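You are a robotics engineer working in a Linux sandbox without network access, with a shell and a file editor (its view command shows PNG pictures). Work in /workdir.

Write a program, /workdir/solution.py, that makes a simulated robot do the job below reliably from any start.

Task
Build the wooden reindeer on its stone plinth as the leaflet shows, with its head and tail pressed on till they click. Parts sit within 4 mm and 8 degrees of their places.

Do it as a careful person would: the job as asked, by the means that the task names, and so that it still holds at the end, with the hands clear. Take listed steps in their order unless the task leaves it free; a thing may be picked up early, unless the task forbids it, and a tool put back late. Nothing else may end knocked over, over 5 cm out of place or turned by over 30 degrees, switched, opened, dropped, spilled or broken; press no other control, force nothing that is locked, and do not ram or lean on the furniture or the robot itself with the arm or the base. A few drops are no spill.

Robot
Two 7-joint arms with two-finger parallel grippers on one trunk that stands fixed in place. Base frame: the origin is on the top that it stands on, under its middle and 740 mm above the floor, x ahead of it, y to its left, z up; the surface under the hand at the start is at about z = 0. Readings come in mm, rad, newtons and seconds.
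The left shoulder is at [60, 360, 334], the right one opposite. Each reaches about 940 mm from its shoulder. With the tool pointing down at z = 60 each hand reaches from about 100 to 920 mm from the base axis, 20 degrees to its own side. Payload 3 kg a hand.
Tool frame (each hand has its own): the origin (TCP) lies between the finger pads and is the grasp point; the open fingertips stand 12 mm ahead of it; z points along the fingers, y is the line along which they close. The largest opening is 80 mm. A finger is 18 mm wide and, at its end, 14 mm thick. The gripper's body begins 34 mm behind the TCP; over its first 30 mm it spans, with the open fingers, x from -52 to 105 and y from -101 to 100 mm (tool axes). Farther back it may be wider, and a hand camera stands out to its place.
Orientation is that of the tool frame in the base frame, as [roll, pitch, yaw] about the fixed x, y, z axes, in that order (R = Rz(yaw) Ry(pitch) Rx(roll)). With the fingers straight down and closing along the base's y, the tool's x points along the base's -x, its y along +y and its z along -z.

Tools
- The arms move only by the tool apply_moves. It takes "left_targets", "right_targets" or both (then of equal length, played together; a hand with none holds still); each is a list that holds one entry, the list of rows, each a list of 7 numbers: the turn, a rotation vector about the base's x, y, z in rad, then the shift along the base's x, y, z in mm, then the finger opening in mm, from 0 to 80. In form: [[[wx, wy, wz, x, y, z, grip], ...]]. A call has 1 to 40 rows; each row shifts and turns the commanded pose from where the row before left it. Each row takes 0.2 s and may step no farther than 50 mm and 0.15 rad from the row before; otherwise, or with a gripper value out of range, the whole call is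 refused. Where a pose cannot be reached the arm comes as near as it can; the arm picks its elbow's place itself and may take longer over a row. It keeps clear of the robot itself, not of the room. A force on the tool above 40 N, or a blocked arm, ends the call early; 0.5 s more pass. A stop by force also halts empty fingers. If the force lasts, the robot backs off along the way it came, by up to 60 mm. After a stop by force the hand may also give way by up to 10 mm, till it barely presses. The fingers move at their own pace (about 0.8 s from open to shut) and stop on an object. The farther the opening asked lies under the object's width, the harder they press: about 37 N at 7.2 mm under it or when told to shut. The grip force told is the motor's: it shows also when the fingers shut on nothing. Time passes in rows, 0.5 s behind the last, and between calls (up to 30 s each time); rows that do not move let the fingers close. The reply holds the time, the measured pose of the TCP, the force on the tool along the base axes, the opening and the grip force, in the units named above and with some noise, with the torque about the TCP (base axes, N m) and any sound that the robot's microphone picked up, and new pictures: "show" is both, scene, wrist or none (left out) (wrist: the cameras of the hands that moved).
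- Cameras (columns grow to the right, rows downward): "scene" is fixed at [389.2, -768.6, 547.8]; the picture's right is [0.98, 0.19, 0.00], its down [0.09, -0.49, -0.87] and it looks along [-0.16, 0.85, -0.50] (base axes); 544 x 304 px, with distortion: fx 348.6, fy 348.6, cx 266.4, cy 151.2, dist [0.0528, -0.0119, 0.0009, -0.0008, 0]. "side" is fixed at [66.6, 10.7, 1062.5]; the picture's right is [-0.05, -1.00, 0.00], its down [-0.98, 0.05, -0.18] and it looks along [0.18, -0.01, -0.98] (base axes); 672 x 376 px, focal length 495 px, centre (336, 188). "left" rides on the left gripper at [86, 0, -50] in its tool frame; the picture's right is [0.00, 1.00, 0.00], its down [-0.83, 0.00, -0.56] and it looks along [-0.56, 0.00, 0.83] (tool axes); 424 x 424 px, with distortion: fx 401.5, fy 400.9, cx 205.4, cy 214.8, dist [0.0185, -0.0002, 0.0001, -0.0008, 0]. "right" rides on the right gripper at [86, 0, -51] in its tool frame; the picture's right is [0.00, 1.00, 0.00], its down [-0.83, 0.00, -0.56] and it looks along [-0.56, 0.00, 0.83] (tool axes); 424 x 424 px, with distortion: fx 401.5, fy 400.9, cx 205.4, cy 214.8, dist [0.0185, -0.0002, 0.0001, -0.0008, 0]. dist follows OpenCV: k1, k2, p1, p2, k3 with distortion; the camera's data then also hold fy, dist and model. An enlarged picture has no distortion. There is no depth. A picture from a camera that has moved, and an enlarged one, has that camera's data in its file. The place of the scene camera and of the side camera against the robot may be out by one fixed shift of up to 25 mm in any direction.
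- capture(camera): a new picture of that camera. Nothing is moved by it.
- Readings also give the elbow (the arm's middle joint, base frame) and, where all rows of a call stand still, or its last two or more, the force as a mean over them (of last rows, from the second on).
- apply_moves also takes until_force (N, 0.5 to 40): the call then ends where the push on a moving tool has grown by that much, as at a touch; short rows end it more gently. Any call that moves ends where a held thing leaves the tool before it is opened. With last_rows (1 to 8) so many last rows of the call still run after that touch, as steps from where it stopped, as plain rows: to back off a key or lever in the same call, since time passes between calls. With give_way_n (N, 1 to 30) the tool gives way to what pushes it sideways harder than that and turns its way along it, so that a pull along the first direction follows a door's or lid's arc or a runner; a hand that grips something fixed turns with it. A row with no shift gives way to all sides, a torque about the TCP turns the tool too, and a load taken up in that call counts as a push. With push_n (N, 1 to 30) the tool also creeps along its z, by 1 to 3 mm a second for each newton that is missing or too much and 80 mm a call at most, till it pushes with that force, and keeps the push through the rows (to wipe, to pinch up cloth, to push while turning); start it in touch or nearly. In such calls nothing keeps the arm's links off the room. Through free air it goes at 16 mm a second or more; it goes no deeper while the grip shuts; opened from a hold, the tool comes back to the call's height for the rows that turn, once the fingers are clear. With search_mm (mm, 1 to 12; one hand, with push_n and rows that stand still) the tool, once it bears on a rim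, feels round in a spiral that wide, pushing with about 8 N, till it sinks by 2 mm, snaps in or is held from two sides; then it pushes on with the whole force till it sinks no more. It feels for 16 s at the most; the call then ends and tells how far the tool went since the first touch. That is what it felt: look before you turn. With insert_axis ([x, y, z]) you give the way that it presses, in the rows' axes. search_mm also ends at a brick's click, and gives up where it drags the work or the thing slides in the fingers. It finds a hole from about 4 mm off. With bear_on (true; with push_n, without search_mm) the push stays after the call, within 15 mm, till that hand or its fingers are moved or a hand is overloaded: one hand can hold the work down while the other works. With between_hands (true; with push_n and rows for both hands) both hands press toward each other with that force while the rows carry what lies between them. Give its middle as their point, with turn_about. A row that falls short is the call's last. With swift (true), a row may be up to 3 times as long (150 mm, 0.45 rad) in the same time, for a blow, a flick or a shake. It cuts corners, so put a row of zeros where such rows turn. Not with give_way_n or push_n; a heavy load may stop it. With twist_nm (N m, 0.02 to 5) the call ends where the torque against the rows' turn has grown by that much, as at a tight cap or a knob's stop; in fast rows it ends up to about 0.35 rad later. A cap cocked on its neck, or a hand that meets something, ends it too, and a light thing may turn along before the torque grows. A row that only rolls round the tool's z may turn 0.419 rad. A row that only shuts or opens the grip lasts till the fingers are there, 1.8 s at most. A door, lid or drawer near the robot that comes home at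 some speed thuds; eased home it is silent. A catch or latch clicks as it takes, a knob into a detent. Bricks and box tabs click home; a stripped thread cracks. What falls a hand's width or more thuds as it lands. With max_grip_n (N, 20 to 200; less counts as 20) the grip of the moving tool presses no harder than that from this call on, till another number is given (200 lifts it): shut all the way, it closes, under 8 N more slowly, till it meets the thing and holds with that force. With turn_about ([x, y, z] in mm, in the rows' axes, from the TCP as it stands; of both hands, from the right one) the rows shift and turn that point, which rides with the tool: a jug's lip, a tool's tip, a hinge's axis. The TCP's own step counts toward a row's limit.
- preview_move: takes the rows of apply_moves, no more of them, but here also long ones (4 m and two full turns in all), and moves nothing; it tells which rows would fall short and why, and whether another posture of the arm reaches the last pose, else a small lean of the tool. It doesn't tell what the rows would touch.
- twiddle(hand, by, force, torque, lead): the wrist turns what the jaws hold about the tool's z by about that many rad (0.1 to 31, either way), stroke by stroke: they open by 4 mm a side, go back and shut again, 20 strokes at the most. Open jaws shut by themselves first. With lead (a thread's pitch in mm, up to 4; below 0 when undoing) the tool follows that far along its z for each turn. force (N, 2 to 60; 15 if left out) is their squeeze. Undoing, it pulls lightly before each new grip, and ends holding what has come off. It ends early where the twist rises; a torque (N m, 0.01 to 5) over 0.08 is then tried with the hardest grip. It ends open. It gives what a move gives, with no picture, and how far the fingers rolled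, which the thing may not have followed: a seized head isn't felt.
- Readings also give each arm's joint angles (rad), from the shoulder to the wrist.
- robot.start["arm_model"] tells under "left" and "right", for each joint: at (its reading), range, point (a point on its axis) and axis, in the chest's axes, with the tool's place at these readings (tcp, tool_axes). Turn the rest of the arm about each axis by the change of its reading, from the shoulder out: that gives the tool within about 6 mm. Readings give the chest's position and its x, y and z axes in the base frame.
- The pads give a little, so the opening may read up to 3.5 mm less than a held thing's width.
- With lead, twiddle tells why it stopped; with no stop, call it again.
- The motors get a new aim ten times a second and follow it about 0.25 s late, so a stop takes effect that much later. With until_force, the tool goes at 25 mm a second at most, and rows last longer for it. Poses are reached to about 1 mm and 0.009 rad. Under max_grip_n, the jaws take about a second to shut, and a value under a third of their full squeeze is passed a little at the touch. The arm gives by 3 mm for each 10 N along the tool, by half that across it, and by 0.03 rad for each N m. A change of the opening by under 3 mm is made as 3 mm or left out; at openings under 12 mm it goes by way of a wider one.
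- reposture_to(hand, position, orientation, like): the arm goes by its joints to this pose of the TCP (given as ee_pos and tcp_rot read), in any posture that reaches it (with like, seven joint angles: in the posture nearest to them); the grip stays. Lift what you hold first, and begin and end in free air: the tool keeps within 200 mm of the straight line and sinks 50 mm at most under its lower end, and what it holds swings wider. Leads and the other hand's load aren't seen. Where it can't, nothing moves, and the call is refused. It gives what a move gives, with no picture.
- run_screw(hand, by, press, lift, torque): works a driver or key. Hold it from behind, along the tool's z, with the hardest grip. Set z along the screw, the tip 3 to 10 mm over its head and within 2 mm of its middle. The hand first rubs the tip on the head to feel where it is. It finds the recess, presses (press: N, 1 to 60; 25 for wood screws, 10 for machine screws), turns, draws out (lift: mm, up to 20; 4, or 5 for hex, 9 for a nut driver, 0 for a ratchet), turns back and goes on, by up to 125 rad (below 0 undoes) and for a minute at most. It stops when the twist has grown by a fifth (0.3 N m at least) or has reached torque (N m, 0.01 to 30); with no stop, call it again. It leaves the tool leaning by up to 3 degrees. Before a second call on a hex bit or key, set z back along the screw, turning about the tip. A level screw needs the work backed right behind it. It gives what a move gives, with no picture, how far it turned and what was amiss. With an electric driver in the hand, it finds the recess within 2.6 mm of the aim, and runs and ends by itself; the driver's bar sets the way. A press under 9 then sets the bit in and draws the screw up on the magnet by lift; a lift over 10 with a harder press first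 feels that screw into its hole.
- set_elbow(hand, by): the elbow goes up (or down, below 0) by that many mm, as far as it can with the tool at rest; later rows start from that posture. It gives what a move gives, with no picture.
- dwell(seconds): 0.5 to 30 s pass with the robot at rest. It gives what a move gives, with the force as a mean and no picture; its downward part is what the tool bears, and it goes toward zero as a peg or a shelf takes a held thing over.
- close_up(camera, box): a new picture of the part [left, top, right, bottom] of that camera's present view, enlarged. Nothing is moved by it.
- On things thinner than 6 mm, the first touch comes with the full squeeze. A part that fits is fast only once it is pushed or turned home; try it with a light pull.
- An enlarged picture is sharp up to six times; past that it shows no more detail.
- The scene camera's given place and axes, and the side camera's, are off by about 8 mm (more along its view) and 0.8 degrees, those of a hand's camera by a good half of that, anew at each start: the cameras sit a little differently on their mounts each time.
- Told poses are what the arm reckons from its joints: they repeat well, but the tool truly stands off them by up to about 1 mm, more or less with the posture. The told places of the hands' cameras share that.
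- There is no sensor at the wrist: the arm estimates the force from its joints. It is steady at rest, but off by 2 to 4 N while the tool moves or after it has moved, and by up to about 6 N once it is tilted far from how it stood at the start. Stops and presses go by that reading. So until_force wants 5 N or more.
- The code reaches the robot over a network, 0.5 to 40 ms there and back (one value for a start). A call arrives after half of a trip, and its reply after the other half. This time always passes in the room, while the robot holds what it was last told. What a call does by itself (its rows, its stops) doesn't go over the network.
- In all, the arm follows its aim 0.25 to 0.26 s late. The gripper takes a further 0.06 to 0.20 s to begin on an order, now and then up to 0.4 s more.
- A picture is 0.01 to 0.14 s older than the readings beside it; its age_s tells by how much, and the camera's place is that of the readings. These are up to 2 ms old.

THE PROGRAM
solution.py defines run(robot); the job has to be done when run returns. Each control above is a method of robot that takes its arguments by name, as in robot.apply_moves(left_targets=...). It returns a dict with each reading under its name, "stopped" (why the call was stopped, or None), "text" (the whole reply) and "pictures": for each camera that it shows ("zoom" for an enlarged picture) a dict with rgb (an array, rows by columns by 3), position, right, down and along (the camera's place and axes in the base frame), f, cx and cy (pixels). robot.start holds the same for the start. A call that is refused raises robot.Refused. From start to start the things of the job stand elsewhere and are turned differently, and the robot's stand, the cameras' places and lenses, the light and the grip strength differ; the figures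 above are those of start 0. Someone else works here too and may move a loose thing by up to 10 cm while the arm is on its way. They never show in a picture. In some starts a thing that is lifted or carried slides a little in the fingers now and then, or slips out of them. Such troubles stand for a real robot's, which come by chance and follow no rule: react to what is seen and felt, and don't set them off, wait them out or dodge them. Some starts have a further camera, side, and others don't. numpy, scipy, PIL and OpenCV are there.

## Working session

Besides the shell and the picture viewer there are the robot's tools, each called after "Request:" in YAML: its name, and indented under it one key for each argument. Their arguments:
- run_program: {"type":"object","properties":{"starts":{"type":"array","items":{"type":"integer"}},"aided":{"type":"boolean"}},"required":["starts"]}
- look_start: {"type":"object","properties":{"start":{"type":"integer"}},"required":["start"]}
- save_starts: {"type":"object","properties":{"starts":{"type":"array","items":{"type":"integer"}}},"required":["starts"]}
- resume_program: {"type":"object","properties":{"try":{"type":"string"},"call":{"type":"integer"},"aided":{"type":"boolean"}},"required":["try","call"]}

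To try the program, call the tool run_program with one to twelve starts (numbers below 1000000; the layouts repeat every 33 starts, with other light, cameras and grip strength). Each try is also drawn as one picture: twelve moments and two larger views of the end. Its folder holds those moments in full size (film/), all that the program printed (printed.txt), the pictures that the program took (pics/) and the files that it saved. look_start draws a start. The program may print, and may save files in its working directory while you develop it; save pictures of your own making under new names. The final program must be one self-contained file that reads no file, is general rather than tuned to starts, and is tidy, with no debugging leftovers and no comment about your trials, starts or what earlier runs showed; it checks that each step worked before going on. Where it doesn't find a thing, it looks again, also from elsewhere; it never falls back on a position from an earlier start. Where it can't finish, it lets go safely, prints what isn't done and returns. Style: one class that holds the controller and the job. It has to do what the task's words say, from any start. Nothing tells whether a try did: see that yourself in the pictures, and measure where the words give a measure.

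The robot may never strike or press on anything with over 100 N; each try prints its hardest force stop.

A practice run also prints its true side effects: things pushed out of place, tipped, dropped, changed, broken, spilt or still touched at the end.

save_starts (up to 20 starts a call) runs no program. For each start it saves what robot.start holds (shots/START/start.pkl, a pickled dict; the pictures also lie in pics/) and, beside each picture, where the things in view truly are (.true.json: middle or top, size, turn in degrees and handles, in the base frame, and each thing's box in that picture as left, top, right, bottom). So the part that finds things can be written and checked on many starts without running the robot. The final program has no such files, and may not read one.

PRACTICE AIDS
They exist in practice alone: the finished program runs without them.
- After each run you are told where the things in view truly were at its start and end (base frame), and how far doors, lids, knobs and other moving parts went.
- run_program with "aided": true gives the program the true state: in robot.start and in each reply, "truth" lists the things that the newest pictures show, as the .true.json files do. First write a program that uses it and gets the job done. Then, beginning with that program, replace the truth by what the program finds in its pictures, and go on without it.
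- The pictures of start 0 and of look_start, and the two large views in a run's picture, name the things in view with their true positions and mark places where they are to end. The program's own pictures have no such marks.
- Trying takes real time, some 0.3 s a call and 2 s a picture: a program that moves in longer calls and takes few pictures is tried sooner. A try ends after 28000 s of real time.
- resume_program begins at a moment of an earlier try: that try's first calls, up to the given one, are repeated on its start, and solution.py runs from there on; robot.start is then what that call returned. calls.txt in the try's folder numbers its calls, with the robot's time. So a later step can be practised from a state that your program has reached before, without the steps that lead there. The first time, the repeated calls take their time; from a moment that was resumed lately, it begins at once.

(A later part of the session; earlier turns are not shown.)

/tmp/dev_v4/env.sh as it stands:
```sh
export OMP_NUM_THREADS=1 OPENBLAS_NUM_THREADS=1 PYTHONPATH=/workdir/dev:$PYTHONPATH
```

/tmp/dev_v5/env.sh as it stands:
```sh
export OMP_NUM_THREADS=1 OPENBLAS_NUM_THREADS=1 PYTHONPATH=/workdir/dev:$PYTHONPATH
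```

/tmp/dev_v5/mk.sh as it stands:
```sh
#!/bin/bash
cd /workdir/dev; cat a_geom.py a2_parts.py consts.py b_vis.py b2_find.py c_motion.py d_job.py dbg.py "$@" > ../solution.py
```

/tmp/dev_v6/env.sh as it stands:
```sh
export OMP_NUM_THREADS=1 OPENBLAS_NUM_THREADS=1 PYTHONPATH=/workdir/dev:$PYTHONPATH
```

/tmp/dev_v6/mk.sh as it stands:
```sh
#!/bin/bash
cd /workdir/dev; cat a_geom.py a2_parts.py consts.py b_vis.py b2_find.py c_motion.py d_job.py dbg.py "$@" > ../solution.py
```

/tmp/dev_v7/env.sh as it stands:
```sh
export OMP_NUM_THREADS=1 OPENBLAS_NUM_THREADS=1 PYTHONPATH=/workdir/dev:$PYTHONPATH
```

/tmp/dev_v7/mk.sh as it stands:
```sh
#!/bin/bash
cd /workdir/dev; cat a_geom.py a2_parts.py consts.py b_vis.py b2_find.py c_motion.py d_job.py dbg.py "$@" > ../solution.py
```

View /tmp/m.png

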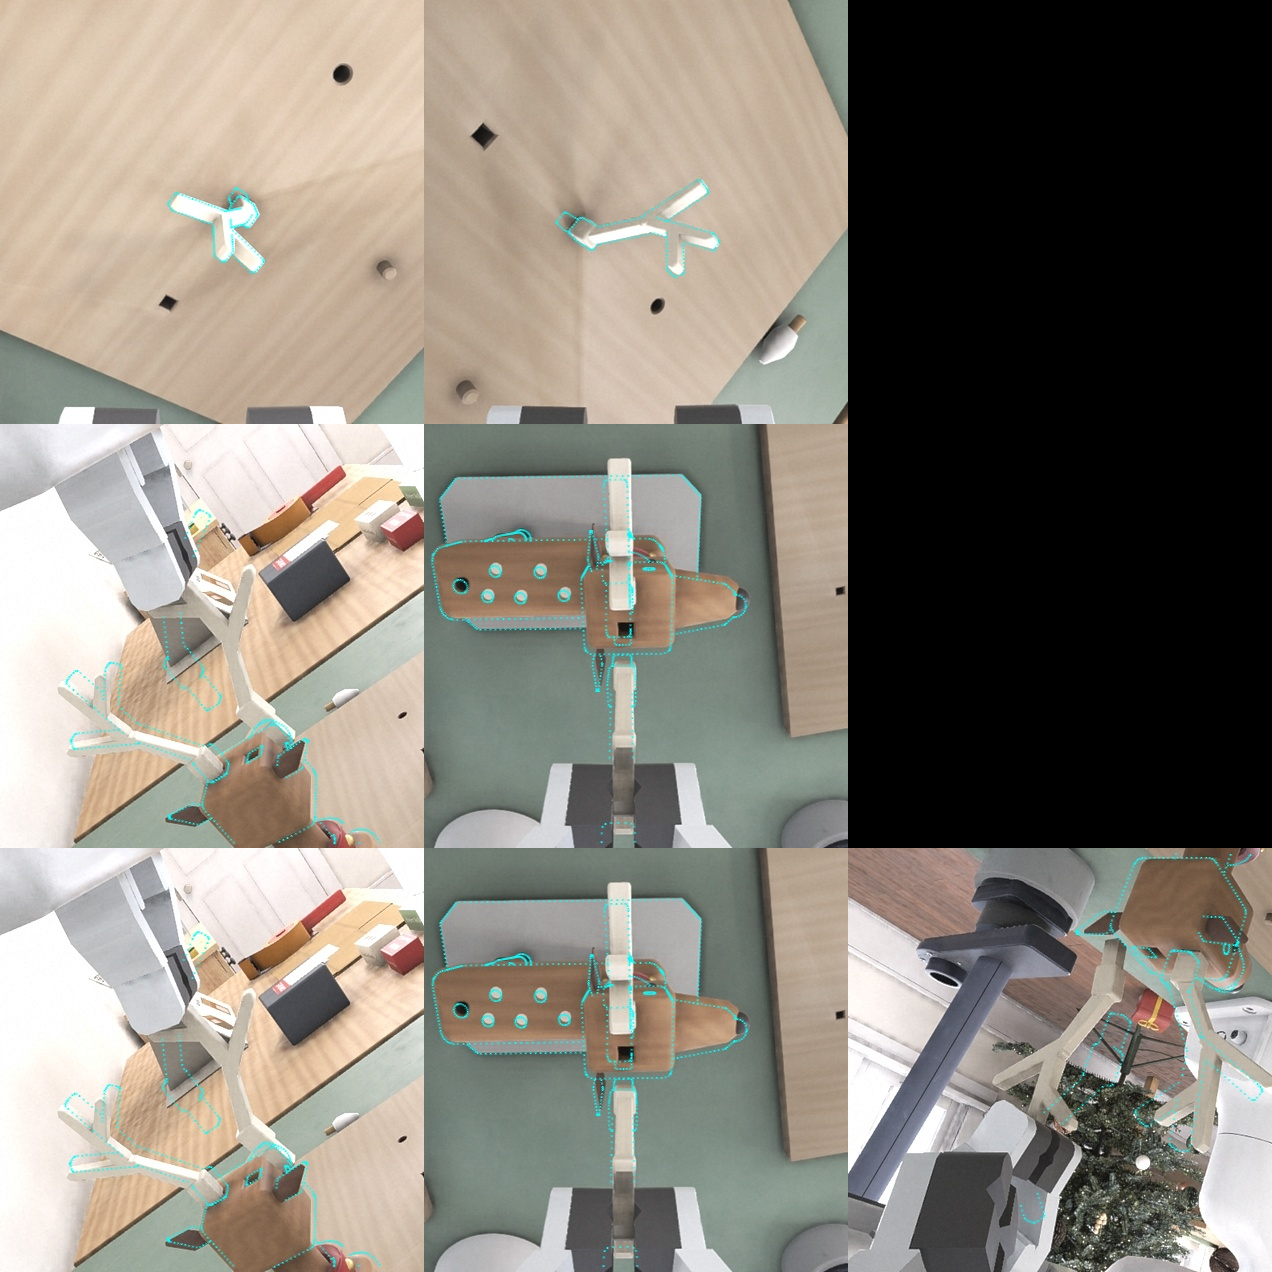

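```bash
cd /workdir && . dev/env.sh && cp -r dev /tmp/dev_v8 && cat dev/mkfinal.py && python dev/mkfinal.py /workdir/solution.py && wc solution.py && awk 'length>130' solution.py | wc -l && awk '{ if (length>m) m=length } END {print m}' solution.py && python -m pyflakes solution.py 2>&1 | head; sed -n 1,215p solution.py
```

```text
import re,sys
parts=[open('/workdir/dev/'+f).read().strip('\n') for f in 'a_geom.py a2_parts.py consts.py b_vis.py b2_find.py c_motion.py'.split()]
text='\n\n\n'.join(parts)+'\n\n'+open('/workdir/dev/d_job.py').read().strip('\n')+'\n'
open(sys.argv[1],'w').write(text)
  2172  14446 117373 solution.py
0
129
python3.13: No module named pyflakes
"""Builds the wooden reindeer on its plinth: two leg pairs, body, collar, head, two antlers and tail.

Things are found by fitting models of their shapes to the pictures of the hand cameras. One hand carries each part
while the other watches it meet its seat. Lengths are in mm, and poses are 4 x 4 matrices in the base frame.
"""
import contextlib
import copy
import functools
import itertools
from types import SimpleNamespace as Record

import cv2
import numpy as np
from scipy.linalg import block_diag
from scipy.ndimage import maximum_filter
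from scipy.spatial import ConvexHull
from scipy.spatial.transform import Rotation

X, Y, Z = np.eye(3)
HANDS = ("left", "right")
OTHER = {"left": "right", "right": "left"}


# ---------------------------------------------------------------- geometry

def unit(v):
    v = np.asarray(v, float)
    return v / np.maximum(np.linalg.norm(v, axis=-1, keepdims=True), 1e-12)


def spin(vector):
    """Rotation matrices of rotation vectors."""
    return Rotation.from_rotvec(vector).as_matrix()


def spin_of(matrix):
    """Rotation vectors of rotation matrices."""
    return Rotation.from_matrix(matrix).as_rotvec()


def turn(axis, degrees):
    return spin(np.multiply.outer(np.radians(degrees), axis))


def swing(a, b):
    """The shortest rotation that takes direction a to direction b."""
    return Rotation.align_vectors([b], [a])[0].as_matrix()


def angle(a, b):
    """Degrees between directions."""
    return np.degrees(np.arccos(np.clip((unit(a) * unit(b)).sum(-1), -1, 1)))


def frame(position=(0, 0, 0), axes=np.eye(3)):
    """4 x 4 poses from positions and rotation matrices."""
    position, axes = np.asarray(position, float), np.asarray(axes, float)
    pose = np.zeros(np.broadcast_shapes(position.shape[:-1], axes.shape[:-2]) + (4, 4))
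    pose[..., :3, :3], pose[..., :3, 3], pose[..., 3, 3] = axes, position, 1
    return pose


def inverse(pose):
    axes = np.swapaxes(pose[..., :3, :3], -1, -2)
    return frame(-(axes @ pose[..., :3, 3:])[..., 0], axes)


def carry(pose, points):
    """Points of a frame, given in the frame that its pose is given in."""
    points = np.asarray(points, float)
    if points.ndim == 1:
        return pose[..., :3, :3] @ points + pose[..., :3, 3]
    return points @ np.swapaxes(pose[..., :3, :3], -1, -2) + pose[..., None, :3, 3]


def shifted(pose, shift):
    return frame(shift) @ pose


def nudged(pose, twist, pivot):
    """A pose turned by twist[:3] about a pivot and shifted by twist[3:]."""
    axes = spin(twist[:3])
    return frame(pivot + twist[3:] - axes @ pivot, axes) @ pose


def twist_between(a, b, point=(0, 0, 0)):
    """Turn from pose a to pose b, and the shift of a point that rides with them."""
    return np.r_[spin_of(b[:3, :3] @ a[:3, :3].T), carry(b, point) - carry(a, point)]


def box_distance(points, pose, half):
    """Signed distance of points from a box."""
    d = np.abs((points - pose[:3, 3]) @ pose[:3, :3]) - half
    return np.sqrt((np.maximum(d, 0) ** 2).sum(-1)) + np.minimum(d.max(-1), 0)


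# ---------------------------------------------------------------- shapes

CORNERS = np.array(list(itertools.product((-1, 1), repeat=3)), float)


def solid(points, tone, pose=np.eye(4), paint=False):
    """A convex piece: its planes, its box, and samples along its edges."""
    local = np.asarray(points, float)
    points = carry(pose, local)
    hull = ConvexHull(points)
    samples = []
    for face, (corners, neighbours) in enumerate(zip(hull.simplices, hull.neighbors)):
        for k, other in enumerate(neighbours):
            n1, n2 = hull.equations[face, :3], hull.equations[other, :3]
            if other > face and n1 @ n2 < 0.99999:
                a, b = points[np.delete(corners, k)]
                length = np.linalg.norm(b - a)
                count = int(np.ceil(length / (1.5 + length / 60)))
                samples += [np.r_[a + (b - a) * (i + 0.5) / count, (b - a) / length, n1, n2, length / count]
                            for i in range(count)]
    low, high = local.min(0), local.max(0)
    return Record(points=points[hull.vertices], tone=tone, paint=paint, edges=np.array(samples),
                  planes=np.unique(hull.equations.round(6), axis=0),
                  box=(pose @ frame((low + high) / 2), (high - low) / 2))


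def block(size, centre, tone, radius=0.0, axes=np.eye(3)):
    """A box, with rounded edges if a radius is given."""
    steps = np.radians(np.linspace(0, 90, 4 if radius > 2 else 3))
    octant = np.array([[np.cos(a) * np.cos(b), np.sin(a) * np.cos(b), np.sin(b)] for a in steps for b in steps])
    points = (CORNERS[:, None] * (np.array(size) / 2 - radius + radius * octant)).reshape(-1, 3)
    return solid(np.unique(points.round(6), axis=0), tone, frame(centre, axes))


def turned(profile, foot, tone, axes=np.eye(3), squash=1.0, paint=False):
    """A body of revolution about its z from (radius, height) pairs."""
    around = np.radians(np.arange(0, 360, 18))
    points = [[squash * r * np.cos(a), r * np.sin(a), z] for r, z in profile for a in around]
    return solid(points, tone, frame(foot, axes), paint)


def ball(radius, centre, tone):
    return block([2 * radius] * 3, centre, tone, radius)


def disc(radius, centre, tone, axes=np.eye(3)):
    """A round mark or hole on a face."""
    return turned([(radius, -0.05), (radius, 0.05)], centre, tone, axes, paint=True)


def square(side, centre):
    """A square hole in a level face."""
    return solid(CORNERS * [side / 2, side / 2, 0.05], "hole", frame(centre), paint=True)


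def tine(a, b, width, thickness):
    """A flat branch between two points of the y-z plane."""
    a, b = np.r_[0, a], np.r_[0, b]
    return block([thickness, width, np.linalg.norm(b - a)], (a + b) / 2, "white", 1.0, swing(Z, b - a))


def shape(solids, boxes=None):
    """The model of a thing, joined from convex pieces."""
    bulk = [s for s in solids if not s.paint]
    edges, tones = [], []
    for s in solids:
        keep = np.ones(len(s.edges), bool)
        for other in bulk:
            if other is not s:
                depth = (s.edges[:, :3] @ other.planes[:, :3].T + other.planes[:, 3]).max(1)
                keep &= depth > (0.2 if other.tone == s.tone else -0.2)
        edges.append(s.edges[keep])
        tones += [s.tone] * keep.sum()
    edges, points = np.vstack(edges), np.vstack([s.points for s in bulk])
    centre = (points.min(0) + points.max(0)) / 2
    skin = edges[np.unique((edges[:, :3] // 5), axis=0, return_index=True)[1], :3]
    return Record(solids=solids, skin=skin, corners=points[ConvexHull(points).vertices], centre=centre,
                  radius=np.linalg.norm(points - centre, axis=1).max(),
                  planes=np.vstack([s.planes for s in bulk]),
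                  starts=np.cumsum([0] + [len(s.planes) for s in bulk[:-1]]),
                  boxes=boxes or [s.box for s in bulk],
                  points=edges[:, :3], tangents=edges[:, 3:6], faces=edges[:, 6:12].reshape(-1, 2, 3),
                  lengths=edges[:, 12], tones=np.array(tones))


def chords(model, points, rays, margin=0.0):
    """Where lines enter and leave each convex piece of a model that is swollen by a margin, in lengths of their rays."""
    slope = rays @ model.planes[:, :3].T + 1e-9
    cut = (margin - points @ model.planes[:, :3].T - model.planes[:, 3]) / slope
    return (np.maximum.reduceat(np.where(slope < 0, cut, -np.inf), model.starts, axis=1),
            np.minimum.reduceat(np.where(slope > 0, cut, np.inf), model.starts, axis=1))


def hidden(points, eye, model, pose, margin):
    """Which points a thing, swollen by a margin, hides from an eye."""
    back = inverse(pose)
    points, eye = carry(back, points), carry(back, eye)
    rays = eye - points
    along = np.clip(((model.centre - points) * rays).sum(1) / (rays * rays).sum(1), 0, 1)
    near = np.linalg.norm(points + along[:, None] * rays - model.centre, axis=1) < model.radius + margin + 1
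    result = np.zeros(len(points), bool)
    if near.any():
        enter, leave = chords(model, points[near], rays[near], margin)
        result[near] = (np.maximum(enter, 0) < np.minimum(leave, 1)).any(1)
    return result


def plinth_shape():
    top = [[sx * x, sy * y] for sx in (-1, 1) for sy in (-1, 1) for x, y in ((100, 45), (85, 60))]
    return shape([solid([[*p, z] for p in top for z in (-22, 0)], "stone")]
                 + [disc(4.2, [x, y, 0], "hole") for x in (-40, 40) for y in (-15, 15)])


def leg_shape():
    tenon = [[sx * a, sy * a, z] for sx in (-1, 1) for sy in (-1, 1) for a, z in ((5, 70), (5, 82.5), (3.5, 84))]
    solids = [block([16, 40, 18], [0, 0, 61], "wood", 2), solid(tenon, "pale")]
    for y in (-15, 15):
        solids += [turned([(6.8, 0), (5.5, 9)], [0, y, 0], "dark"),
                   turned([(5.5, 9), (7.1, 54)], [0, y, 0], "wood"),
```

```bash
cd /workdir && sed -n 215,440p solution.py; free -m; nproc
```

```text
                   turned([(5.5, 9), (7.1, 54)], [0, y, 0], "wood"),
                   turned([(2.7, -14), (3.7, -13), (3.7, 0)], [0, y, 0], "pale")]
    return shape(solids)


def body_shape():
    return shape([block([128, 42, 40], [0, 0, 20], "wood", 8),
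                  turned([(10.5, 38), (9.5, 72)], [43, 0, 0], "wood"),
                  turned([(4, 72), (4, 82), (3, 83)], [43, 0, 0], "pale"),
                  disc(3.8, [-48, 0, 40], "hole"), square(11, [-40, 0, 0]), square(11, [40, 0, 0])]
                 + [disc(3, [x, y, 40.1], "white") for x, y in ((-34, -6), (-28, 8), (-16, -7), (-4, 7), (8, -6))])


def collar_shape():
    wall = ((17.3, -6), (17.3, 6), (12.3, 6), (11.1, 4.8), (11.1, -4.8), (12.3, -6))
    return shape([solid([[r * np.cos(a), r * np.sin(a), z] for a in np.radians([start, start + 18]) for r, z in wall], "red")
                  for start in range(0, 360, 18)], boxes=[(np.eye(4), np.array([17.0, 17.0, 6.0]))])


def head_shape():
    solids = [block([36, 34, 32], [0, 0, 16], "wood", 3.4),
              turned([(13.3, 17), (9, 42.2), (5.8, 46)], [0, 0, 14.5], "wood", turn(Y, 90)),
              ball(5, [46, 0, 17.3], "dark"), disc(4.3, [0, 0, 0], "hole")]
    for side in (-1, 1):
        solids += [square(6.6, [-2, side * 8.5, 32]), disc(2.1, [9, side * 17.1, 22], "dark", turn(X, 90))]
        solids += [turned(profile, [-13, side * 16, 24], "ear", turn(X, -side * 65), 0.4)
                   for profile in ([(1.9, 0), (5.1, 7), (3.4, 11.4)], [(3.4, 11.4), (0.8, 18.2)])]
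    return shape(solids)


def antler_shape():
    return shape([block([6.2, 6.2, 13], [0, 0, -5.5], "white", 0.8), block([8, 9, 12], [0, 0, 6], "white", 1.2),
                  tine((-0.2, 10), (16.4, 34.3), 5.2, 6), tine((15.7, 31), (20.4, 65.2), 4.8, 6),
                  tine((15.4, 31.2), (39.6, 44), 4.6, 6), tine((17.5, 46.3), (4, 59.2), 4.8, 6)])


def tail_shape():
    return shape([turned([(6, 0), (8.5, 7), (8, 16), (2, 28)], [0, 0, 0], "white"),
                  turned([(2.5, -12), (3.5, -11), (3.5, 0)], [0, 0, 0], "pale")])


def board_shape():
    return shape([block([270, 280, 18], [0, 0, -9], "board")])


def sheet_shape():
    """The leaflet, which stands like a tent; the origin is the middle of its front foot."""
    side = ((0, 0), (90, 265), (135, 265), (195, 0))
    return shape([solid([[x, y, z] for y in (-210, 210) for x, z in side], "paper")],
                 boxes=[(frame(axes=turn(Y, 19)) @ frame([60, 0, 140]), np.array([66, 221, 146])),
                        (frame([145, 0, 135]), np.array([55, 221, 135]))])


@functools.lru_cache(None)
def hand_shape(gap, camera):
    """The gripper in its tool frame, with or without its camera."""
    solids = [solid([[sx * x, sy * 102, z] for sx in (-1, 1) for sy in (-1, 1) for x, z in ((19, -34), (31, -112))], "hand"),
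              block([24, 30, 32], [-41, 0, -66], "hand")]
    solids += [block([26, 26, 26], [93, 0, -67], "hand", 0, turn(Y, -34))] * camera
    pad = [(9, -6.5), (9, 9), (6, 12.3)]
    shank = [(9, 8, -6.5), (9, 15, -6.5), (10.5, 11, -34), (10.5, 26.5, -34), (10.5, 26.5, -22)]
    for side in (-1, 1):
        solids += [solid([[sx * x, side * (gap / 2 + y), z] for sx in (-1, 1) for x, z in pad for y in (0, 14.5)], "hand"),
                   solid([[sx * x, side * (gap / 2 + y), z] for sx in (-1, 1) for x, y, z in shank], "hand")]
    return shape(solids)


def finger_points(gap):
    """Points on both fingers in the tool frame, at one opening or at each of many."""
    finger = [(x, y, z) for x in (-9, -3, 3, 9) for y in (0, 7, 14.5) for z in (-6, 1.5, 9) if y != 7 or abs(x) == 9]
    finger += [(x, y, 12.3) for x in (-6, 0, 6) for y in (0, 7, 14.5)]
    finger += [(x, y, z) for x in (-10.5, 0, 10.5) for y, z in ((11, -15), (21, -15), (11, -26), (26.5, -24))]
    points = finger + np.multiply.outer(gap / 2, Y[None])
    return np.concatenate([points * [1, -1, 1], points], -2)


# ---------------------------------------------------------------- arms

REST_POSTURE = np.array([0, -0.1, 0, 2.3, 0, 0.8, -0.6])
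PARKED = np.array([0, -0.6, 0, 2.1, 0, 1.4, 0])
JOINT_MARGINS = np.array([0.12] * 6 + [0.24])
JOINT_COSTS = np.array([0.4, 0.6, 0.6, 0.2, 0.45, 0.3, 0.15])
# Balls (x, y, z, radius) that fill the gripper's body and the wrist, in the tool frame.
PALM_BALLS = np.array([(x, y, -39, 5) for x in (-14, 0, 14) for y in np.linspace(-96, 96, 17)]
                      + [(0, y, -53, 19.5) for y in np.linspace(-83, 83, 13)]
                      + [(0, y, -86, 31) for y in np.linspace(-72, 72, 7)]
                      + [(*([93, 0, -67] + turn(Y, -34) @ corner * 6.5), 8.5) for corner in CORNERS]
                      + [(-41, 0, -66, 23), (70, 0, -82, 9), (50, 0, -90, 9)], float)
WRIST_BALLS = np.array([(0, 0, -250, 50), (0, 0, -207, 56), (0, 0, -165, 50), (0, 0, -130, 46), (0, 64, -134, 29)], float)
BULK_BALLS = np.array([(0, y, -70, 38) for y in (-68, -34, 0, 34, 68)]
                      + [(93, 0, -67, 23), (-41, 0, -66, 23), (0, 45, -8, 25), (0, -45, -8, 25), (0, 0, -8, 25)], float)
HAND_MARKS = np.array([(0, 0, 12), (0, 100, -40), (0, -100, -40), (93, 0, -67)], float)


def arm_model(told, chest):
    """Joint axes and ranges of an arm, in the base frame."""
    axes = unit(np.array(told["axis"]) @ chest[:3, :3].T)
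    u, _, v = np.linalg.svd(np.array(told["tool_axes"]).T)
    low, high = np.array(told["range"]).T
    return Record(at=np.array(told["at"]), low=low, high=high, points=carry(chest, told["point"]), axes=axes,
                  cross=np.cross(np.eye(3), axes[:, None]), tool=chest @ frame(told["tcp"], u @ v))


def forward(arm, joints):
    """Tool poses, joint points and joint axes of many postures."""
    count = len(joints)
    axes, shift = np.tile(np.eye(3), (count, 1, 1)), np.zeros((count, 3))
    points, directions = np.empty((2, count, 7, 3))
    sine, versine = np.sin(joints - arm.at), 1 - np.cos(joints - arm.at)
    for i, cross in enumerate(arm.cross):
        points[:, i], directions[:, i] = axes @ arm.points[i] + shift, axes @ arm.axes[i]
        axes = axes @ (np.eye(3) + sine[:, i, None, None] * cross + versine[:, i, None, None] * (cross @ cross))
        shift = points[:, i] - axes @ arm.points[i]
    return frame(shift, axes) @ arm.tool, points, directions


def solve(arm, goals, joints, rounds=30):
    """Postures near the given ones that reach the goal poses, and which of them do."""
    low, high = arm.low + JOINT_MARGINS, arm.high - JOINT_MARGINS
    joints, miss = np.clip(joints, low, high), np.full(len(joints), np.inf)
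    live = np.arange(len(joints))
    for _ in range(rounds):
        tool, points, directions = forward(arm, joints[live])
        error = np.hstack([(goals[live, :3, 3] - tool[:, :3, 3]) / 300,
                           spin_of(goals[live, :3, :3] @ tool[:, :3, :3].transpose(0, 2, 1))])
        miss[live] = np.linalg.norm(error, axis=1)
        busy = miss[live] > 5e-4
        if not busy.any():
            break
        jacobian = np.concatenate([np.cross(directions, tool[:, None, :3, 3] - points) / 300, directions], 2)[busy]
        live, error = live[busy], error[busy]
        error *= np.minimum(1, 0.7 / miss[live])[:, None]
        for _ in range(2):
            damped = jacobian.transpose(0, 2, 1) @ jacobian + 2e-3 * np.eye(6)
            step = (jacobian @ np.linalg.solve(damped, error[..., None]))[..., 0]
            jacobian = jacobian * ~((joints[live] <= low) & (step < 0) | (joints[live] >= high) & (step > 0))[..., None]
        joints[live] = np.clip(joints[live] + step, low, high)
    return joints, miss < 2e-3


def link_balls(arm, joints):
    """Tool poses, and the arm as balls from the shoulder to the fingers: centres and radii."""
    tool, points, axes = forward(arm, joints)
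    shoulder, upper, elbow, wrist = (points[:, i] for i in (1, 2, 3, 4))
    forearm = axes[:, 4] * np.sign(((wrist - elbow) * axes[:, 4]).sum(1))[:, None]
    balls = [(shoulder + 68 * axes[:, 1], 64), (shoulder - 68 * axes[:, 1], 64), (shoulder, 66),
             (0.7 * shoulder + 0.3 * upper, 62), (0.35 * shoulder + 0.65 * upper, 62),
             (elbow + 52 * axes[:, 3], 60), (elbow - 52 * axes[:, 3], 60), (wrist - 310 * forearm, 62),
             (wrist - 230 * forearm, 60), (wrist - 120 * forearm + 45 * axes[:, 5], 55),
             (wrist - 120 * forearm - 45 * axes[:, 5], 55), (wrist + 68 * axes[:, 5], 56),
             (wrist - 68 * axes[:, 5], 56), (wrist, 58)]
    on_tool = np.vstack([WRIST_BALLS, BULK_BALLS])
    centres = np.concatenate([np.stack([c for c, _ in balls], 1), carry(tool, on_tool[:, :3])], 1)
    return tool, centres, np.r_[[r for _, r in balls], on_tool[:, 3]]


def distance(centres, radii, obstacles, cap=40.0):
    """For each set of balls, its least distance (up to cap) from obstacles: boxes swollen by a radius."""
    result = np.full(len(centres), float(cap))
    middle = centres.mean(1)
    reach = (np.linalg.norm(centres - middle[:, None], axis=2) + radii).max(1)
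    for pose, half, swell in obstacles:
        near = box_distance(middle, pose, half) - reach - swell < result
        if near.any():
            result[near] = np.minimum(result[near], (box_distance(centres[near], pose, half) - radii).min(1) - swell)
    return result


def slab(low, high):
    """An upright obstacle between two corners."""
    return frame(np.add(low, high) / 2), np.subtract(high, low) / 2, 0.0


def path_length(path):
    return np.linalg.norm(np.diff(path, axis=0), axis=1).sum()


def shortcut(path, free):
    """A path without the stops that free straight moves can skip."""
    kept = [0]
    while kept[-1] < len(path) - 1:
        ahead = path[kept[-1] + 1:]
        kept.append(kept[-1] + 1 + max(np.flatnonzero(free(np.broadcast_to(path[kept[-1]], ahead.shape), ahead)), default=0))
    return list(path[kept])


def batches(items, size=1000):
    """Slices that cut a long array into pieces that take little memory."""
    return [slice(k, k + size) for k in range(0, max(len(items), 1), size)]


def finger_room(tools, gap, obstacles, cap=40.0):
    return np.concatenate([distance(carry(tools[batch], finger_points(gap[batch] if np.ndim(gap) else gap)), 0.0, obstacles, cap)
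                           for batch in batches(tools)])


def palm_room(tools, obstacles, cap=40.0):
    return np.concatenate([distance(carry(tools[batch], PALM_BALLS[:, :3]), PALM_BALLS[:, 3], obstacles, cap)
                           for batch in batches(tools)])


def backed(tools, length):
    """Tool poses drawn back along the fingers."""
    return tools @ frame([0, 0, -length])


def boxes_of(thing, swell=0.0):
    return [(thing.pose @ pose, half, swell) for pose, half in thing.model.boxes]


# ---------------------------------------------------------------- the kit

PLINTH_TOP, BOARD_TOP = 22.0, 18.0
FLOORS = (0, BOARD_TOP)
ORDER = ("leg", "leg", "body", "collar", "head", "antler", "antler", "tail")
MODELS = {"plinth": plinth_shape(), "board": board_shape(), "sheet": sheet_shape(), "leg": leg_shape(), "body": body_shape(),
          "collar": collar_shape(), "head": head_shape(), "antler": antler_shape(), "tail": tail_shape()}
ROUND, HALF_ROUND = range(0, 360, 15), range(0, 180, 15)
SAME, FLIPPED, SPUN = (frame(axes=turn(Z, yaws)) for yaws in ([0], [0, 180], ROUND))

# tone: the material that gives it away.        twins: its symmetries.
# rests: (what points down, how deep it sticks in a board, yaws).
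# lays: the sides on which it may be laid down, the handiest first.
# holds: (point, closing axis, width, how far the pads may sit off the point, cost).
# parent, seats: where it belongs.              tips: its points that meet the parent first.
# depth: how far it slides home from there.     clicks: whether it has to be pressed till it clicks.
               total        used        free      shared  buff/cache   available
Mem:            3984         380        3478          13         363        3603
Swap:              0           0           0
2
```

Request:
run_program:
  starts: [300,301,304,306,310,313,321,328]

```text
start 300: the program ran to its end; ended at 910 s after 537 calls; force stops 0; side effects: none; picture: runs/025_start300/film.png
truly, at the start (base frame, mm): stone plinth middle [384.0, -73.0, 11.0], turned -3.0 degrees; leg pair middle [265.0, 144.0, 53.0], turned -90.0 degrees; leg pair middle [146.0, 243.0, 8.0], turned -5.0 degrees; reindeer body middle [412.0, 178.0, 60.0], turned -54.0 degrees; red collar middle [225.0, -180.0, 6.0], turned 24.0 degrees; antler middle [349.0, -264.0, 44.0], turned -87.0 degrees; antler middle [352.0, -324.0, 44.0], turned -87.0 degrees; reindeer head middle [254.0, -355.0, 34.0], turned -87.0 degrees; white tail middle [441.0, -193.0, 8.0], turned -31.0 degrees; reindeer leaflet middle [619.0, 203.0, 133.0], turned -91.0 degrees; second reindeer parts board middle [338.0, -349.0, 13.0], turned -87.0 degrees; first reindeer parts board middle [350.0, 230.0, 9.0], turned -90.0 degrees
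truly, at the end (base frame, mm): stone plinth middle [384.0, -73.0, 11.0], turned -3.0 degrees; leg pair middle [344.0, -71.0, 57.0], turned 177.0 degrees; leg pair middle [424.0, -75.0, 57.0], turned -2.0 degrees; reindeer body middle [385.0, -73.0, 134.0], turned 178.0 degrees; red collar middle [342.0, -72.0, 138.0], turned 52.0 degrees; antler middle [345.0, -44.0, 222.0], turned -2.0 degrees; antler middle [343.0, -100.0, 222.0], turned 178.0 degrees; reindeer head middle [325.0, -71.0, 180.0], turned 178.0 degrees; white tail middle [433.0, -75.0, 140.0], turned -27.0 degrees

start 301: the program ran to its end; ended at 955 s after 552 calls; force stops 0; side effects: none; picture: runs/025_start301/film.png
truly, at the start (base frame, mm): stone plinth middle [363.0, -98.0, 11.0], turned -176.0 degrees; leg pair middle [261.0, 188.0, 53.0], turned -93.0 degrees; leg pair middle [147.0, 193.0, 8.0], turned -50.0 degrees; reindeer body middle [338.0, 257.0, 60.0], turned 92.0 degrees; red collar middle [290.0, -223.0, 17.0], turned 27.0 degrees; antler middle [397.0, -342.0, 44.0], turned -119.0 degrees; antler middle [368.0, -395.0, 44.0], turned -119.0 degrees; reindeer head middle [268.0, -371.0, 34.0], turned -119.0 degrees; white tail middle [317.0, -447.0, 26.0], turned -119.0 degrees; second reindeer parts board middle [343.0, -410.0, 13.0], turned -119.0 degrees; reindeer leaflet middle [620.0, 242.0, 133.0], turned -89.0 degrees
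truly, at the end (base frame, mm): stone plinth middle [363.0, -98.0, 11.0], turned -176.0 degrees; leg pair middle [323.0, -101.0, 57.0], turned 4.0 degrees; leg pair middle [403.0, -95.0, 57.0], turned -176.0 degrees; reindeer body middle [363.0, -98.0, 134.0], turned 3.0 degrees; red collar middle [406.0, -96.0, 138.0], turned -173.0 degrees; antler middle [406.0, -124.0, 222.0], turned -176.0 degrees; antler middle [402.0, -68.0, 222.0], turned 4.0 degrees; reindeer head middle [423.0, -94.0, 180.0], turned 4.0 degrees; white tail middle [315.0, -101.0, 140.0], turned 22.0 degrees

start 304: the program ran to its end; ended at 818 s after 505 calls; force stops 0; side effects: none; picture: runs/025_start304/film.png
truly, at the start (base frame, mm): stone plinth middle [405.0, -17.0, 11.0], turned -86.0 degrees; leg pair middle [234.0, 214.0, 53.0], turned -87.0 degrees; leg pair middle [229.0, 283.0, 53.0], turned -87.0 degrees; reindeer body middle [306.0, 348.0, 60.0], turned 2.0 degrees; red collar middle [162.0, -265.0, 6.0], turned 53.0 degrees; antler middle [362.0, -263.0, 44.0], turned -90.0 degrees; antler middle [362.0, -323.0, 44.0], turned -90.0 degrees; reindeer head middle [262.0, -349.0, 34.0], turned -90.0 degrees; white tail middle [420.0, -171.0, 8.0], turned 138.0 degrees; reindeer leaflet middle [617.0, 199.0, 133.0], turned -88.0 degrees; second reindeer parts board middle [347.0, -348.0, 13.0], turned -90.0 degrees; first reindeer parts board middle [313.0, 304.0, 9.0], turned -87.0 degrees
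truly, at the end (base frame, mm): stone plinth middle [405.0, -17.0, 11.0], turned -86.0 degrees; leg pair middle [408.0, -57.0, 57.0], turned 94.0 degrees; leg pair middle [403.0, 23.0, 57.0], turned -86.0 degrees; reindeer body middle [405.0, -17.0, 134.0], turned -86.0 degrees; red collar middle [409.0, -60.0, 138.0], turned -10.0 degrees; antler middle [436.0, -56.0, 222.0], turned -86.0 degrees; antler middle [381.0, -59.0, 222.0], turned 94.0 degrees; reindeer head middle [409.0, -76.0, 180.0], turned -86.0 degrees; white tail middle [402.0, 31.0, 140.0], turned 84.0 degrees

start 306: the program ran to its end; ended at 853 s after 533 calls; force stops 0; side effects: none; picture: runs/025_start306/film.png
truly, at the start (base frame, mm): stone plinth middle [493.0, 12.0, 11.0], turned 172.0 degrees; leg pair middle [230.0, 265.0, 53.0], turned -100.0 degrees; leg pair middle [242.0, 334.0, 53.0], turned -100.0 degrees; reindeer body middle [389.0, 190.0, 60.0], turned -170.0 degrees; red collar middle [166.0, -247.0, 6.0], turned -18.0 degrees; antler middle [362.0, -137.0, 44.0], turned -88.0 degrees; antler middle [364.0, -197.0, 44.0], turned -88.0 degrees; reindeer head middle [266.0, -227.0, 34.0], turned -88.0 degrees; white tail middle [334.0, -386.0, 8.0], turned -174.0 degrees; second reindeer parts board middle [351.0, -222.0, 13.0], turned -88.0 degrees; reindeer leaflet middle [615.0, 325.0, 133.0], turned -90.0 degrees
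truly, at the end (base frame, mm): stone plinth middle [493.0, 12.0, 11.0], turned 172.0 degrees; leg pair middle [533.0, 7.0, 57.0], turned 172.0 degrees; leg pair middle [453.0, 18.0, 57.0], turned 172.0 degrees; reindeer body middle [493.0, 12.0, 134.0], turned 172.0 degrees; red collar middle [451.0, 17.0, 138.0], turned 19.0 degrees; antler middle [457.0, 46.0, 222.0], turned -8.0 degrees; antler middle [450.0, -10.0, 223.0], turned 172.0 degrees; reindeer head middle [435.0, 20.0, 181.0], turned 172.0 degrees; white tail middle [541.0, 5.0, 140.0], turned 139.0 degrees

start 310: the program ran to its end; ended at 758 s after 450 calls; force stops 0; side effects: none; picture: runs/025_start310/film.png
truly, at the start (base frame, mm): stone plinth middle [361.0, 41.0, 11.0], turned 117.0 degrees; leg pair middle [229.0, 332.0, 53.0], turned -99.0 degrees; leg pair middle [240.0, 401.0, 53.0], turned -99.0 degrees; reindeer body middle [395.0, 401.0, 60.0], turned -31.0 degrees; red collar middle [178.0, -255.0, 16.0], turned -145.0 degrees; antler middle [350.0, -155.0, 44.0], turned -93.0 degrees; antler middle [346.0, -215.0, 44.0], turned -93.0 degrees; reindeer head middle [246.0, -236.0, 34.0], turned -93.0 degrees; white tail middle [323.0, -284.0, 26.0], turned -93.0 degrees; reindeer leaflet middle [606.0, 319.0, 133.0], turned -92.0 degrees; second reindeer parts board middle [331.0, -239.0, 13.0], turned -93.0 degrees; first reindeer parts board middle [326.0, 403.0, 9.0], turned -99.0 degrees
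truly, at the end (base frame, mm): stone plinth middle [361.0, 41.0, 11.0], turned 117.0 degrees; leg pair middle [379.0, 5.0, 57.0], turned -64.0 degrees; leg pair middle [344.0, 77.0, 57.0], turned -63.0 degrees; reindeer body middle [362.0, 41.0, 134.0], turned -63.0 degrees; red collar middle [381.0, 3.0, 138.0], turned 178.0 degrees; antler middle [355.0, -6.0, 223.0], turned 116.0 degrees; antler middle [405.0, 18.0, 222.0], turned -64.0 degrees; reindeer head middle [388.0, -12.0, 181.0], turned -64.0 degrees; white tail middle [341.0, 84.0, 140.0], turned -125.0 degrees

start 313: the program ran to its end; ended at 2916 s after 1159 calls; force stops 0; side effects: none; picture: runs/025_start313/film.png
truly, at the start (base frame, mm): stone plinth middle [321.0, 64.0, 11.0], turned 126.0 degrees; leg pair middle [218.0, 331.0, 53.0], turned -104.0 degrees; leg pair middle [235.0, 399.0, 53.0], turned -104.0 degrees; reindeer body middle [350.0, 439.0, 60.0], turned -55.0 degrees; red collar middle [158.0, -237.0, 6.0], turned 178.0 degrees; antler middle [350.0, -126.0, 44.0], turned -86.0 degrees; antler middle [354.0, -186.0, 44.0], turned -86.0 degrees; reindeer head middle [257.0, -219.0, 34.0], turned -86.0 degrees; white tail middle [347.0, -387.0, 8.0], turned 154.0 degrees; reindeer leaflet middle [605.0, 307.0, 133.0], turned -91.0 degrees; second reindeer parts board middle [341.0, -212.0, 13.0], turned -86.0 degrees
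truly, at the end (base frame, mm): stone plinth middle [321.0, 64.0, 11.0], turned 126.0 degrees; leg pair middle [297.0, 96.0, 57.0], turned -54.0 degrees; leg pair middle [344.0, 32.0, 57.0], turned -54.0 degrees; reindeer body middle [321.0, 64.0, 134.0], turned -54.0 degrees; red collar middle [347.0, 29.0, 138.0], turned 169.0 degrees; antler middle [322.0, 15.0, 222.0], turned 126.0 degrees; antler middle [367.0, 47.0, 223.0], turned -54.0 degrees; reindeer head middle [356.0, 16.0, 181.0], turned -54.0 degrees; white tail middle [547.0, -429.0, 9.0], turned 139.0 degrees
Not finished: the tail could not be fitted. Still to be fitted: tail.

start 321: the program ran to its end; ended at 749 s after 477 calls; force stops 0; side effects: none; picture: runs/025_start321/film.png
truly, at the start (base frame, mm): stone plinth middle [388.0, 30.0, 11.0], turned -3.0 degrees; leg pair middle [233.0, 339.0, 53.0], turned -93.0 degrees; leg pair middle [100.0, 231.0, 8.0], turned -18.0 degrees; reindeer body middle [409.0, 443.0, 60.0], turned -113.0 degrees; red collar middle [152.0, -121.0, 6.0], turned -20.0 degrees; antler middle [349.0, -183.0, 44.0], turned -91.0 degrees; antler middle [348.0, -243.0, 44.0], turned -91.0 degrees; reindeer head middle [248.0, -268.0, 34.0], turned -91.0 degrees; white tail middle [368.0, -95.0, 8.0], turned -25.0 degrees; reindeer leaflet middle [615.0, 311.0, 133.0], turned -90.0 degrees; second reindeer parts board middle [333.0, -267.0, 13.0], turned -91.0 degrees; first reindeer parts board middle [323.0, 419.0, 9.0], turned -93.0 degrees
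truly, at the end (base frame, mm): stone plinth middle [388.0, 30.0, 11.0], turned -3.0 degrees; leg pair middle [348.0, 31.0, 57.0], turned 177.0 degrees; leg pair middle [428.0, 27.0, 57.0], turned 177.0 degrees; reindeer body middle [389.0, 29.0, 134.0], turned 177.0 degrees; red collar middle [346.0, 31.0, 138.0], turned -7.0 degrees; antler middle [349.0, 59.0, 222.0], turned -3.0 degrees; antler middle [346.0, 4.0, 222.0], turned 177.0 degrees; reindeer head middle [329.0, 32.0, 180.0], turned 177.0 degrees; white tail middle [437.0, 27.0, 140.0], turned -46.0 degrees

start 328: the program ran to its end; ended at 1058 s after 600 calls; force stops 0; side effects: none; picture: runs/025_start328/film.png
truly, at the start (base frame, mm): stone plinth middle [319.0, 80.0, 11.0], turned 34.0 degrees; leg pair middle [203.0, 213.0, 8.0], turned -131.0 degrees; leg pair middle [262.0, 402.0, 53.0], turned -96.0 degrees; reindeer body middle [349.0, 398.0, 60.0], turned -73.0 degrees; red collar middle [182.0, -92.0, 17.0], turned -152.0 degrees; antler middle [295.0, -140.0, 44.0], turned -84.0 degrees; antler middle [301.0, -200.0, 44.0], turned -84.0 degrees; reindeer head middle [205.0, -236.0, 34.0], turned -84.0 degrees; white tail middle [353.0, -388.0, 8.0], turned 169.0 degrees; reindeer leaflet middle [619.0, 318.0, 133.0], turned -90.0 degrees; first reindeer parts board middle [348.0, 409.0, 9.0], turned -96.0 degrees
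truly, at the end (base frame, mm): stone plinth middle [319.0, 80.0, 11.0], turned 34.0 degrees; leg pair middle [352.0, 102.0, 57.0], turned -146.0 degrees; leg pair middle [285.0, 58.0, 57.0], turned -146.0 degrees; reindeer body middle [319.0, 80.0, 134.0], turned 34.0 degrees; red collar middle [354.0, 104.0, 138.0], turned -41.0 degrees; antler middle [369.0, 79.0, 222.0], turned -146.0 degrees; antler middle [337.0, 125.0, 223.0], turned 34.0 degrees; reindeer head middle [368.0, 113.0, 180.0], turned 34.0 degrees; white tail middle [279.0, 53.0, 140.0], turned -121.0 degrees
```

```bash
cd /workdir && ls runs/025_start313 && ls runs/025_start313/pics | wc -l && cat runs/025_start313/printed.txt && sed -n '1,3p;430,560p' runs/025_start313/calls.txt | cut -c1-170
```

```text
calls.txt
film
film.png
pics
printed.txt
solution.py
420
Not finished: the tail could not be fitted. Still to be fitted: tail.
1 1.4 s apply_moves
2 2.6 s reposture_to
3 3.7 s apply_moves
430 735.7 s close_up
431 765.3 s reposture_to
432 768.4 s apply_moves
433 770.2 s reposture_to
434 770.2 s preview_move
435 773.5 s apply_moves
436 773.5 s close_up
437 777.7 s reposture_to
438 782.0 s reposture_to
439 782.0 s close_up
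440 784.5 s reposture_to
441 785.4 s reposture_to
442 785.4 s close_up
443 797.4 s reposture_to
444 797.4 s close_up
445 799.5 s reposture_to
446 799.5 s close_up
447 804.3 s reposture_to
448 809.1 s reposture_to
449 809.1 s close_up
450 812.3 s reposture_to
451 814.0 s reposture_to
452 814.0 s close_up
453 845.6 s reposture_to
454 845.6 s close_up
455 847.5 s reposture_to
456 847.5 s close_up
457 848.9 s reposture_to
458 848.9 s close_up
459 850.6 s reposture_to
460 850.6 s close_up
461 852.3 s reposture_to
462 861.7 s apply_moves
463 874.7 s reposture_to
464 874.7 s close_up
465 877.8 s reposture_to
466 879.5 s reposture_to
467 879.5 s close_up
468 889.5 s reposture_to
469 890.2 s apply_moves
470 903.1 s reposture_to
471 903.1 s close_up
472 905.8 s reposture_to
473 907.8 s reposture_to
474 907.8 s close_up
475 936.8 s reposture_to
476 939.6 s apply_moves
477 941.8 s reposture_to
478 943.8 s reposture_to
479 945.8 s reposture_to
480 946.8 s reposture_to
481 946.8 s preview_move
482 950.2 s apply_moves
483 950.2 s close_up
484 950.3 s preview_move
485 952.4 s apply_moves
486 953.3 s apply_moves
487 954.4 s apply_moves
488 955.7 s apply_moves
489 957.4 s apply_moves
490 959.2 s apply_moves
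491 962.8 s reposture_to
492 963.9 s reposture_to
493 964.9 s reposture_to
494 966.5 s reposture_to
495 968.6 s reposture_to
496 974.3 s reposture_to
497 974.3 s preview_move
498 977.0 s apply_moves
499 978.9 s apply_moves
500 979.8 s apply_moves
501 981.9 s apply_moves
502 987.5 s reposture_to
503 991.5 s reposture_to
504 991.5 s close_up
505 994.4 s reposture_to
506 994.4 s close_up
507 1006.8 s reposture_to
508 1010.2 s apply_moves
509 1012.5 s reposture_to
510 1012.5 s preview_move
511 1015.4 s apply_moves
512 1015.4 s close_up
513 1015.4 s preview_move
514 1017.5 s apply_moves
515 1018.4 s apply_moves
516 1019.4 s apply_moves
517 1020.5 s apply_moves
518 1021.8 s apply_moves
519 1023.5 s apply_moves
520 1025.0 s apply_moves
521 1029.6 s reposture_to
522 1034.3 s reposture_to
523 1037.3 s reposture_to
524 1037.3 s preview_move
525 1053.3 s apply_moves
526 1058.5 s reposture_to
527 1061.2 s reposture_to
528 1064.9 s reposture_to
529 1066.4 s reposture_to
530 1068.5 s apply_moves
531 1073.2 s apply_moves
532 1074.1 s apply_moves
533 1076.2 s apply_moves
534 1079.8 s reposture_to
535 1081.9 s reposture_to
536 1086.1 s reposture_to
537 1086.1 s close_up
538 1088.7 s reposture_to
539 1090.6 s reposture_to
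540 1090.6 s close_up
541 1101.9 s reposture_to
542 1103.6 s reposture_to
543 1107.0 s apply_moves
544 1109.4 s reposture_to
545 1109.4 s preview_move
546 1112.7 s apply_moves
547 1112.7 s close_up
548 1112.8 s preview_move
549 1114.9 s apply_moves
550 1115.8 s apply_moves
551 1117.1 s apply_moves
552 1118.2 s apply_moves
553 1119.9 s apply_moves
554 1121.4 s apply_moves
555 1125.4 s reposture_to
556 1126.9 s reposture_to
557 1132.0 s reposture_to
558 1134.8 s reposture_to
559 1134.8 s preview_move
560 1153.9 s apply_moves
```

View /workdir/runs/025_start313/film.png

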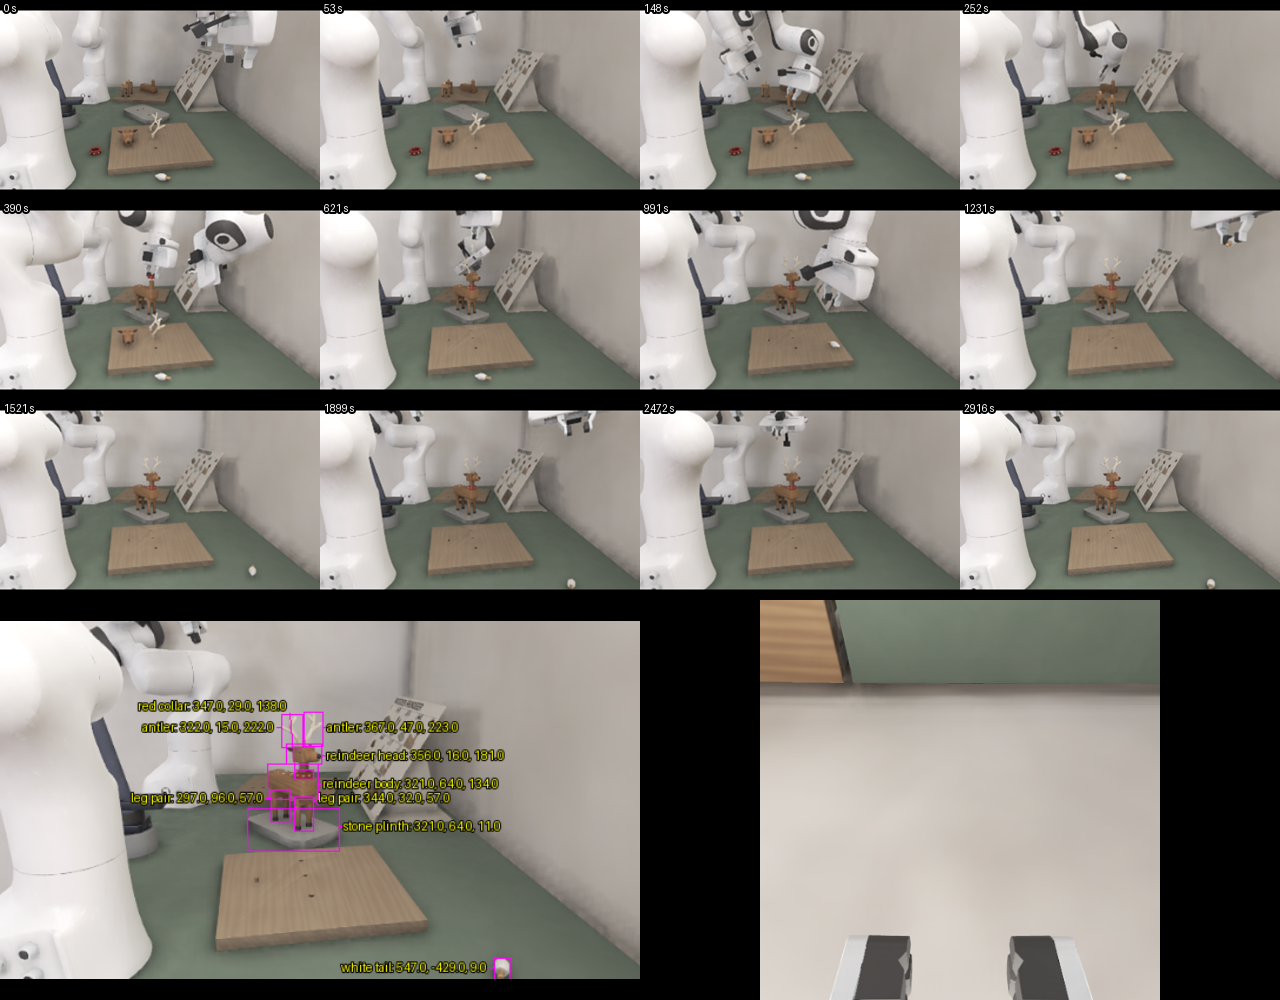

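```bash
cd /workdir && . dev/env.sh && cp solution.py /tmp/final_v8.py && echo "ATTEMPTS = 9" > /tmp/few.py && ./dev/mk.sh /tmp/few.py && tail -2 solution.py && awk '{print $1,$2,$4}' runs/025_start313/calls.txt | awk 'NR>400{c=($3=="apply_moves")?"m":($3=="reposture_to")?"r":($3=="close_up")?"c":"P"; s=s c; if (NR%100==0){print NR, s; s=""}} END{print s}'
```

```text
        if _DIR == '.': _pickle.dump(robot.log, open('log.pkl', 'wb'))
ATTEMPTS = 9
500 ccmmmmmmccrrcrrcrmrcrrcrmrcrrcrmrPmcrrcrrcrcrcrrcrrcrcrcrcrcrmrcrrcrmrcrrcrmrrrrPmcPmmmmmmrrrrrrPmmm
600 mrrcrcrmrPmcPmmmmmmmrrrPmrrrrmmmmrrrcrrcrrmrPmcPmmmmmmrrrrPmrrrrmmmmrrrcrrrcrrmrPmcPmmmmmmrrrrPmrrrr
700 mmmmrrrcrrrcrrmrPmcPmmmmmmmrrrrPmrrrrmmmmrrrcrrcrrmrPmcPmmmmmmrrrrPmrrrrmmmrrrcrrcrcrcrrcrrcrcrcrcrc
800 rmrPmcPmmmmmmmrrrcrrcrcrcrrcrrcrcrcrcrcrmrPmcPmmmmmmrrrrPmrrrrmmmmrrrrcrrcrrmrPmcPmmmmmmrrrrPmrrrrmm
900 mmrrrcrrcrrmrPmcPmmmmmmrrrrPmrrrrmmmmrrrcrrcrrmrPmcPmmmmmmmmrrrrPmrrrrmmmmrrrcrrcrrmrPmcPmmmmmmrrrrP
1000 mrrrrmmmmrrrcrrcrrmrPmcPmmmmmmrrrrPmrrrrmmmmrrrcrrcrrmrPmcPmmmmmmrrrrPmrrrrmmmmrrrcrrcrrmrPmcPmmmmmm
1100 rrrrPmrrrrmmmmrrrcrrcrrmrPmcPmmmmmmmrrrrPmrrrrmmmmrrrcrrcrrmrPmcPmmmmmmrrrrPmrrrrmmmmrrrcrrcrrmrPmcP
mmmmmmrrrrPmrrrrmmmmrrrcrrcrrmrPmcPmmmmmmrrrrPmrrrrmmmmrr
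```

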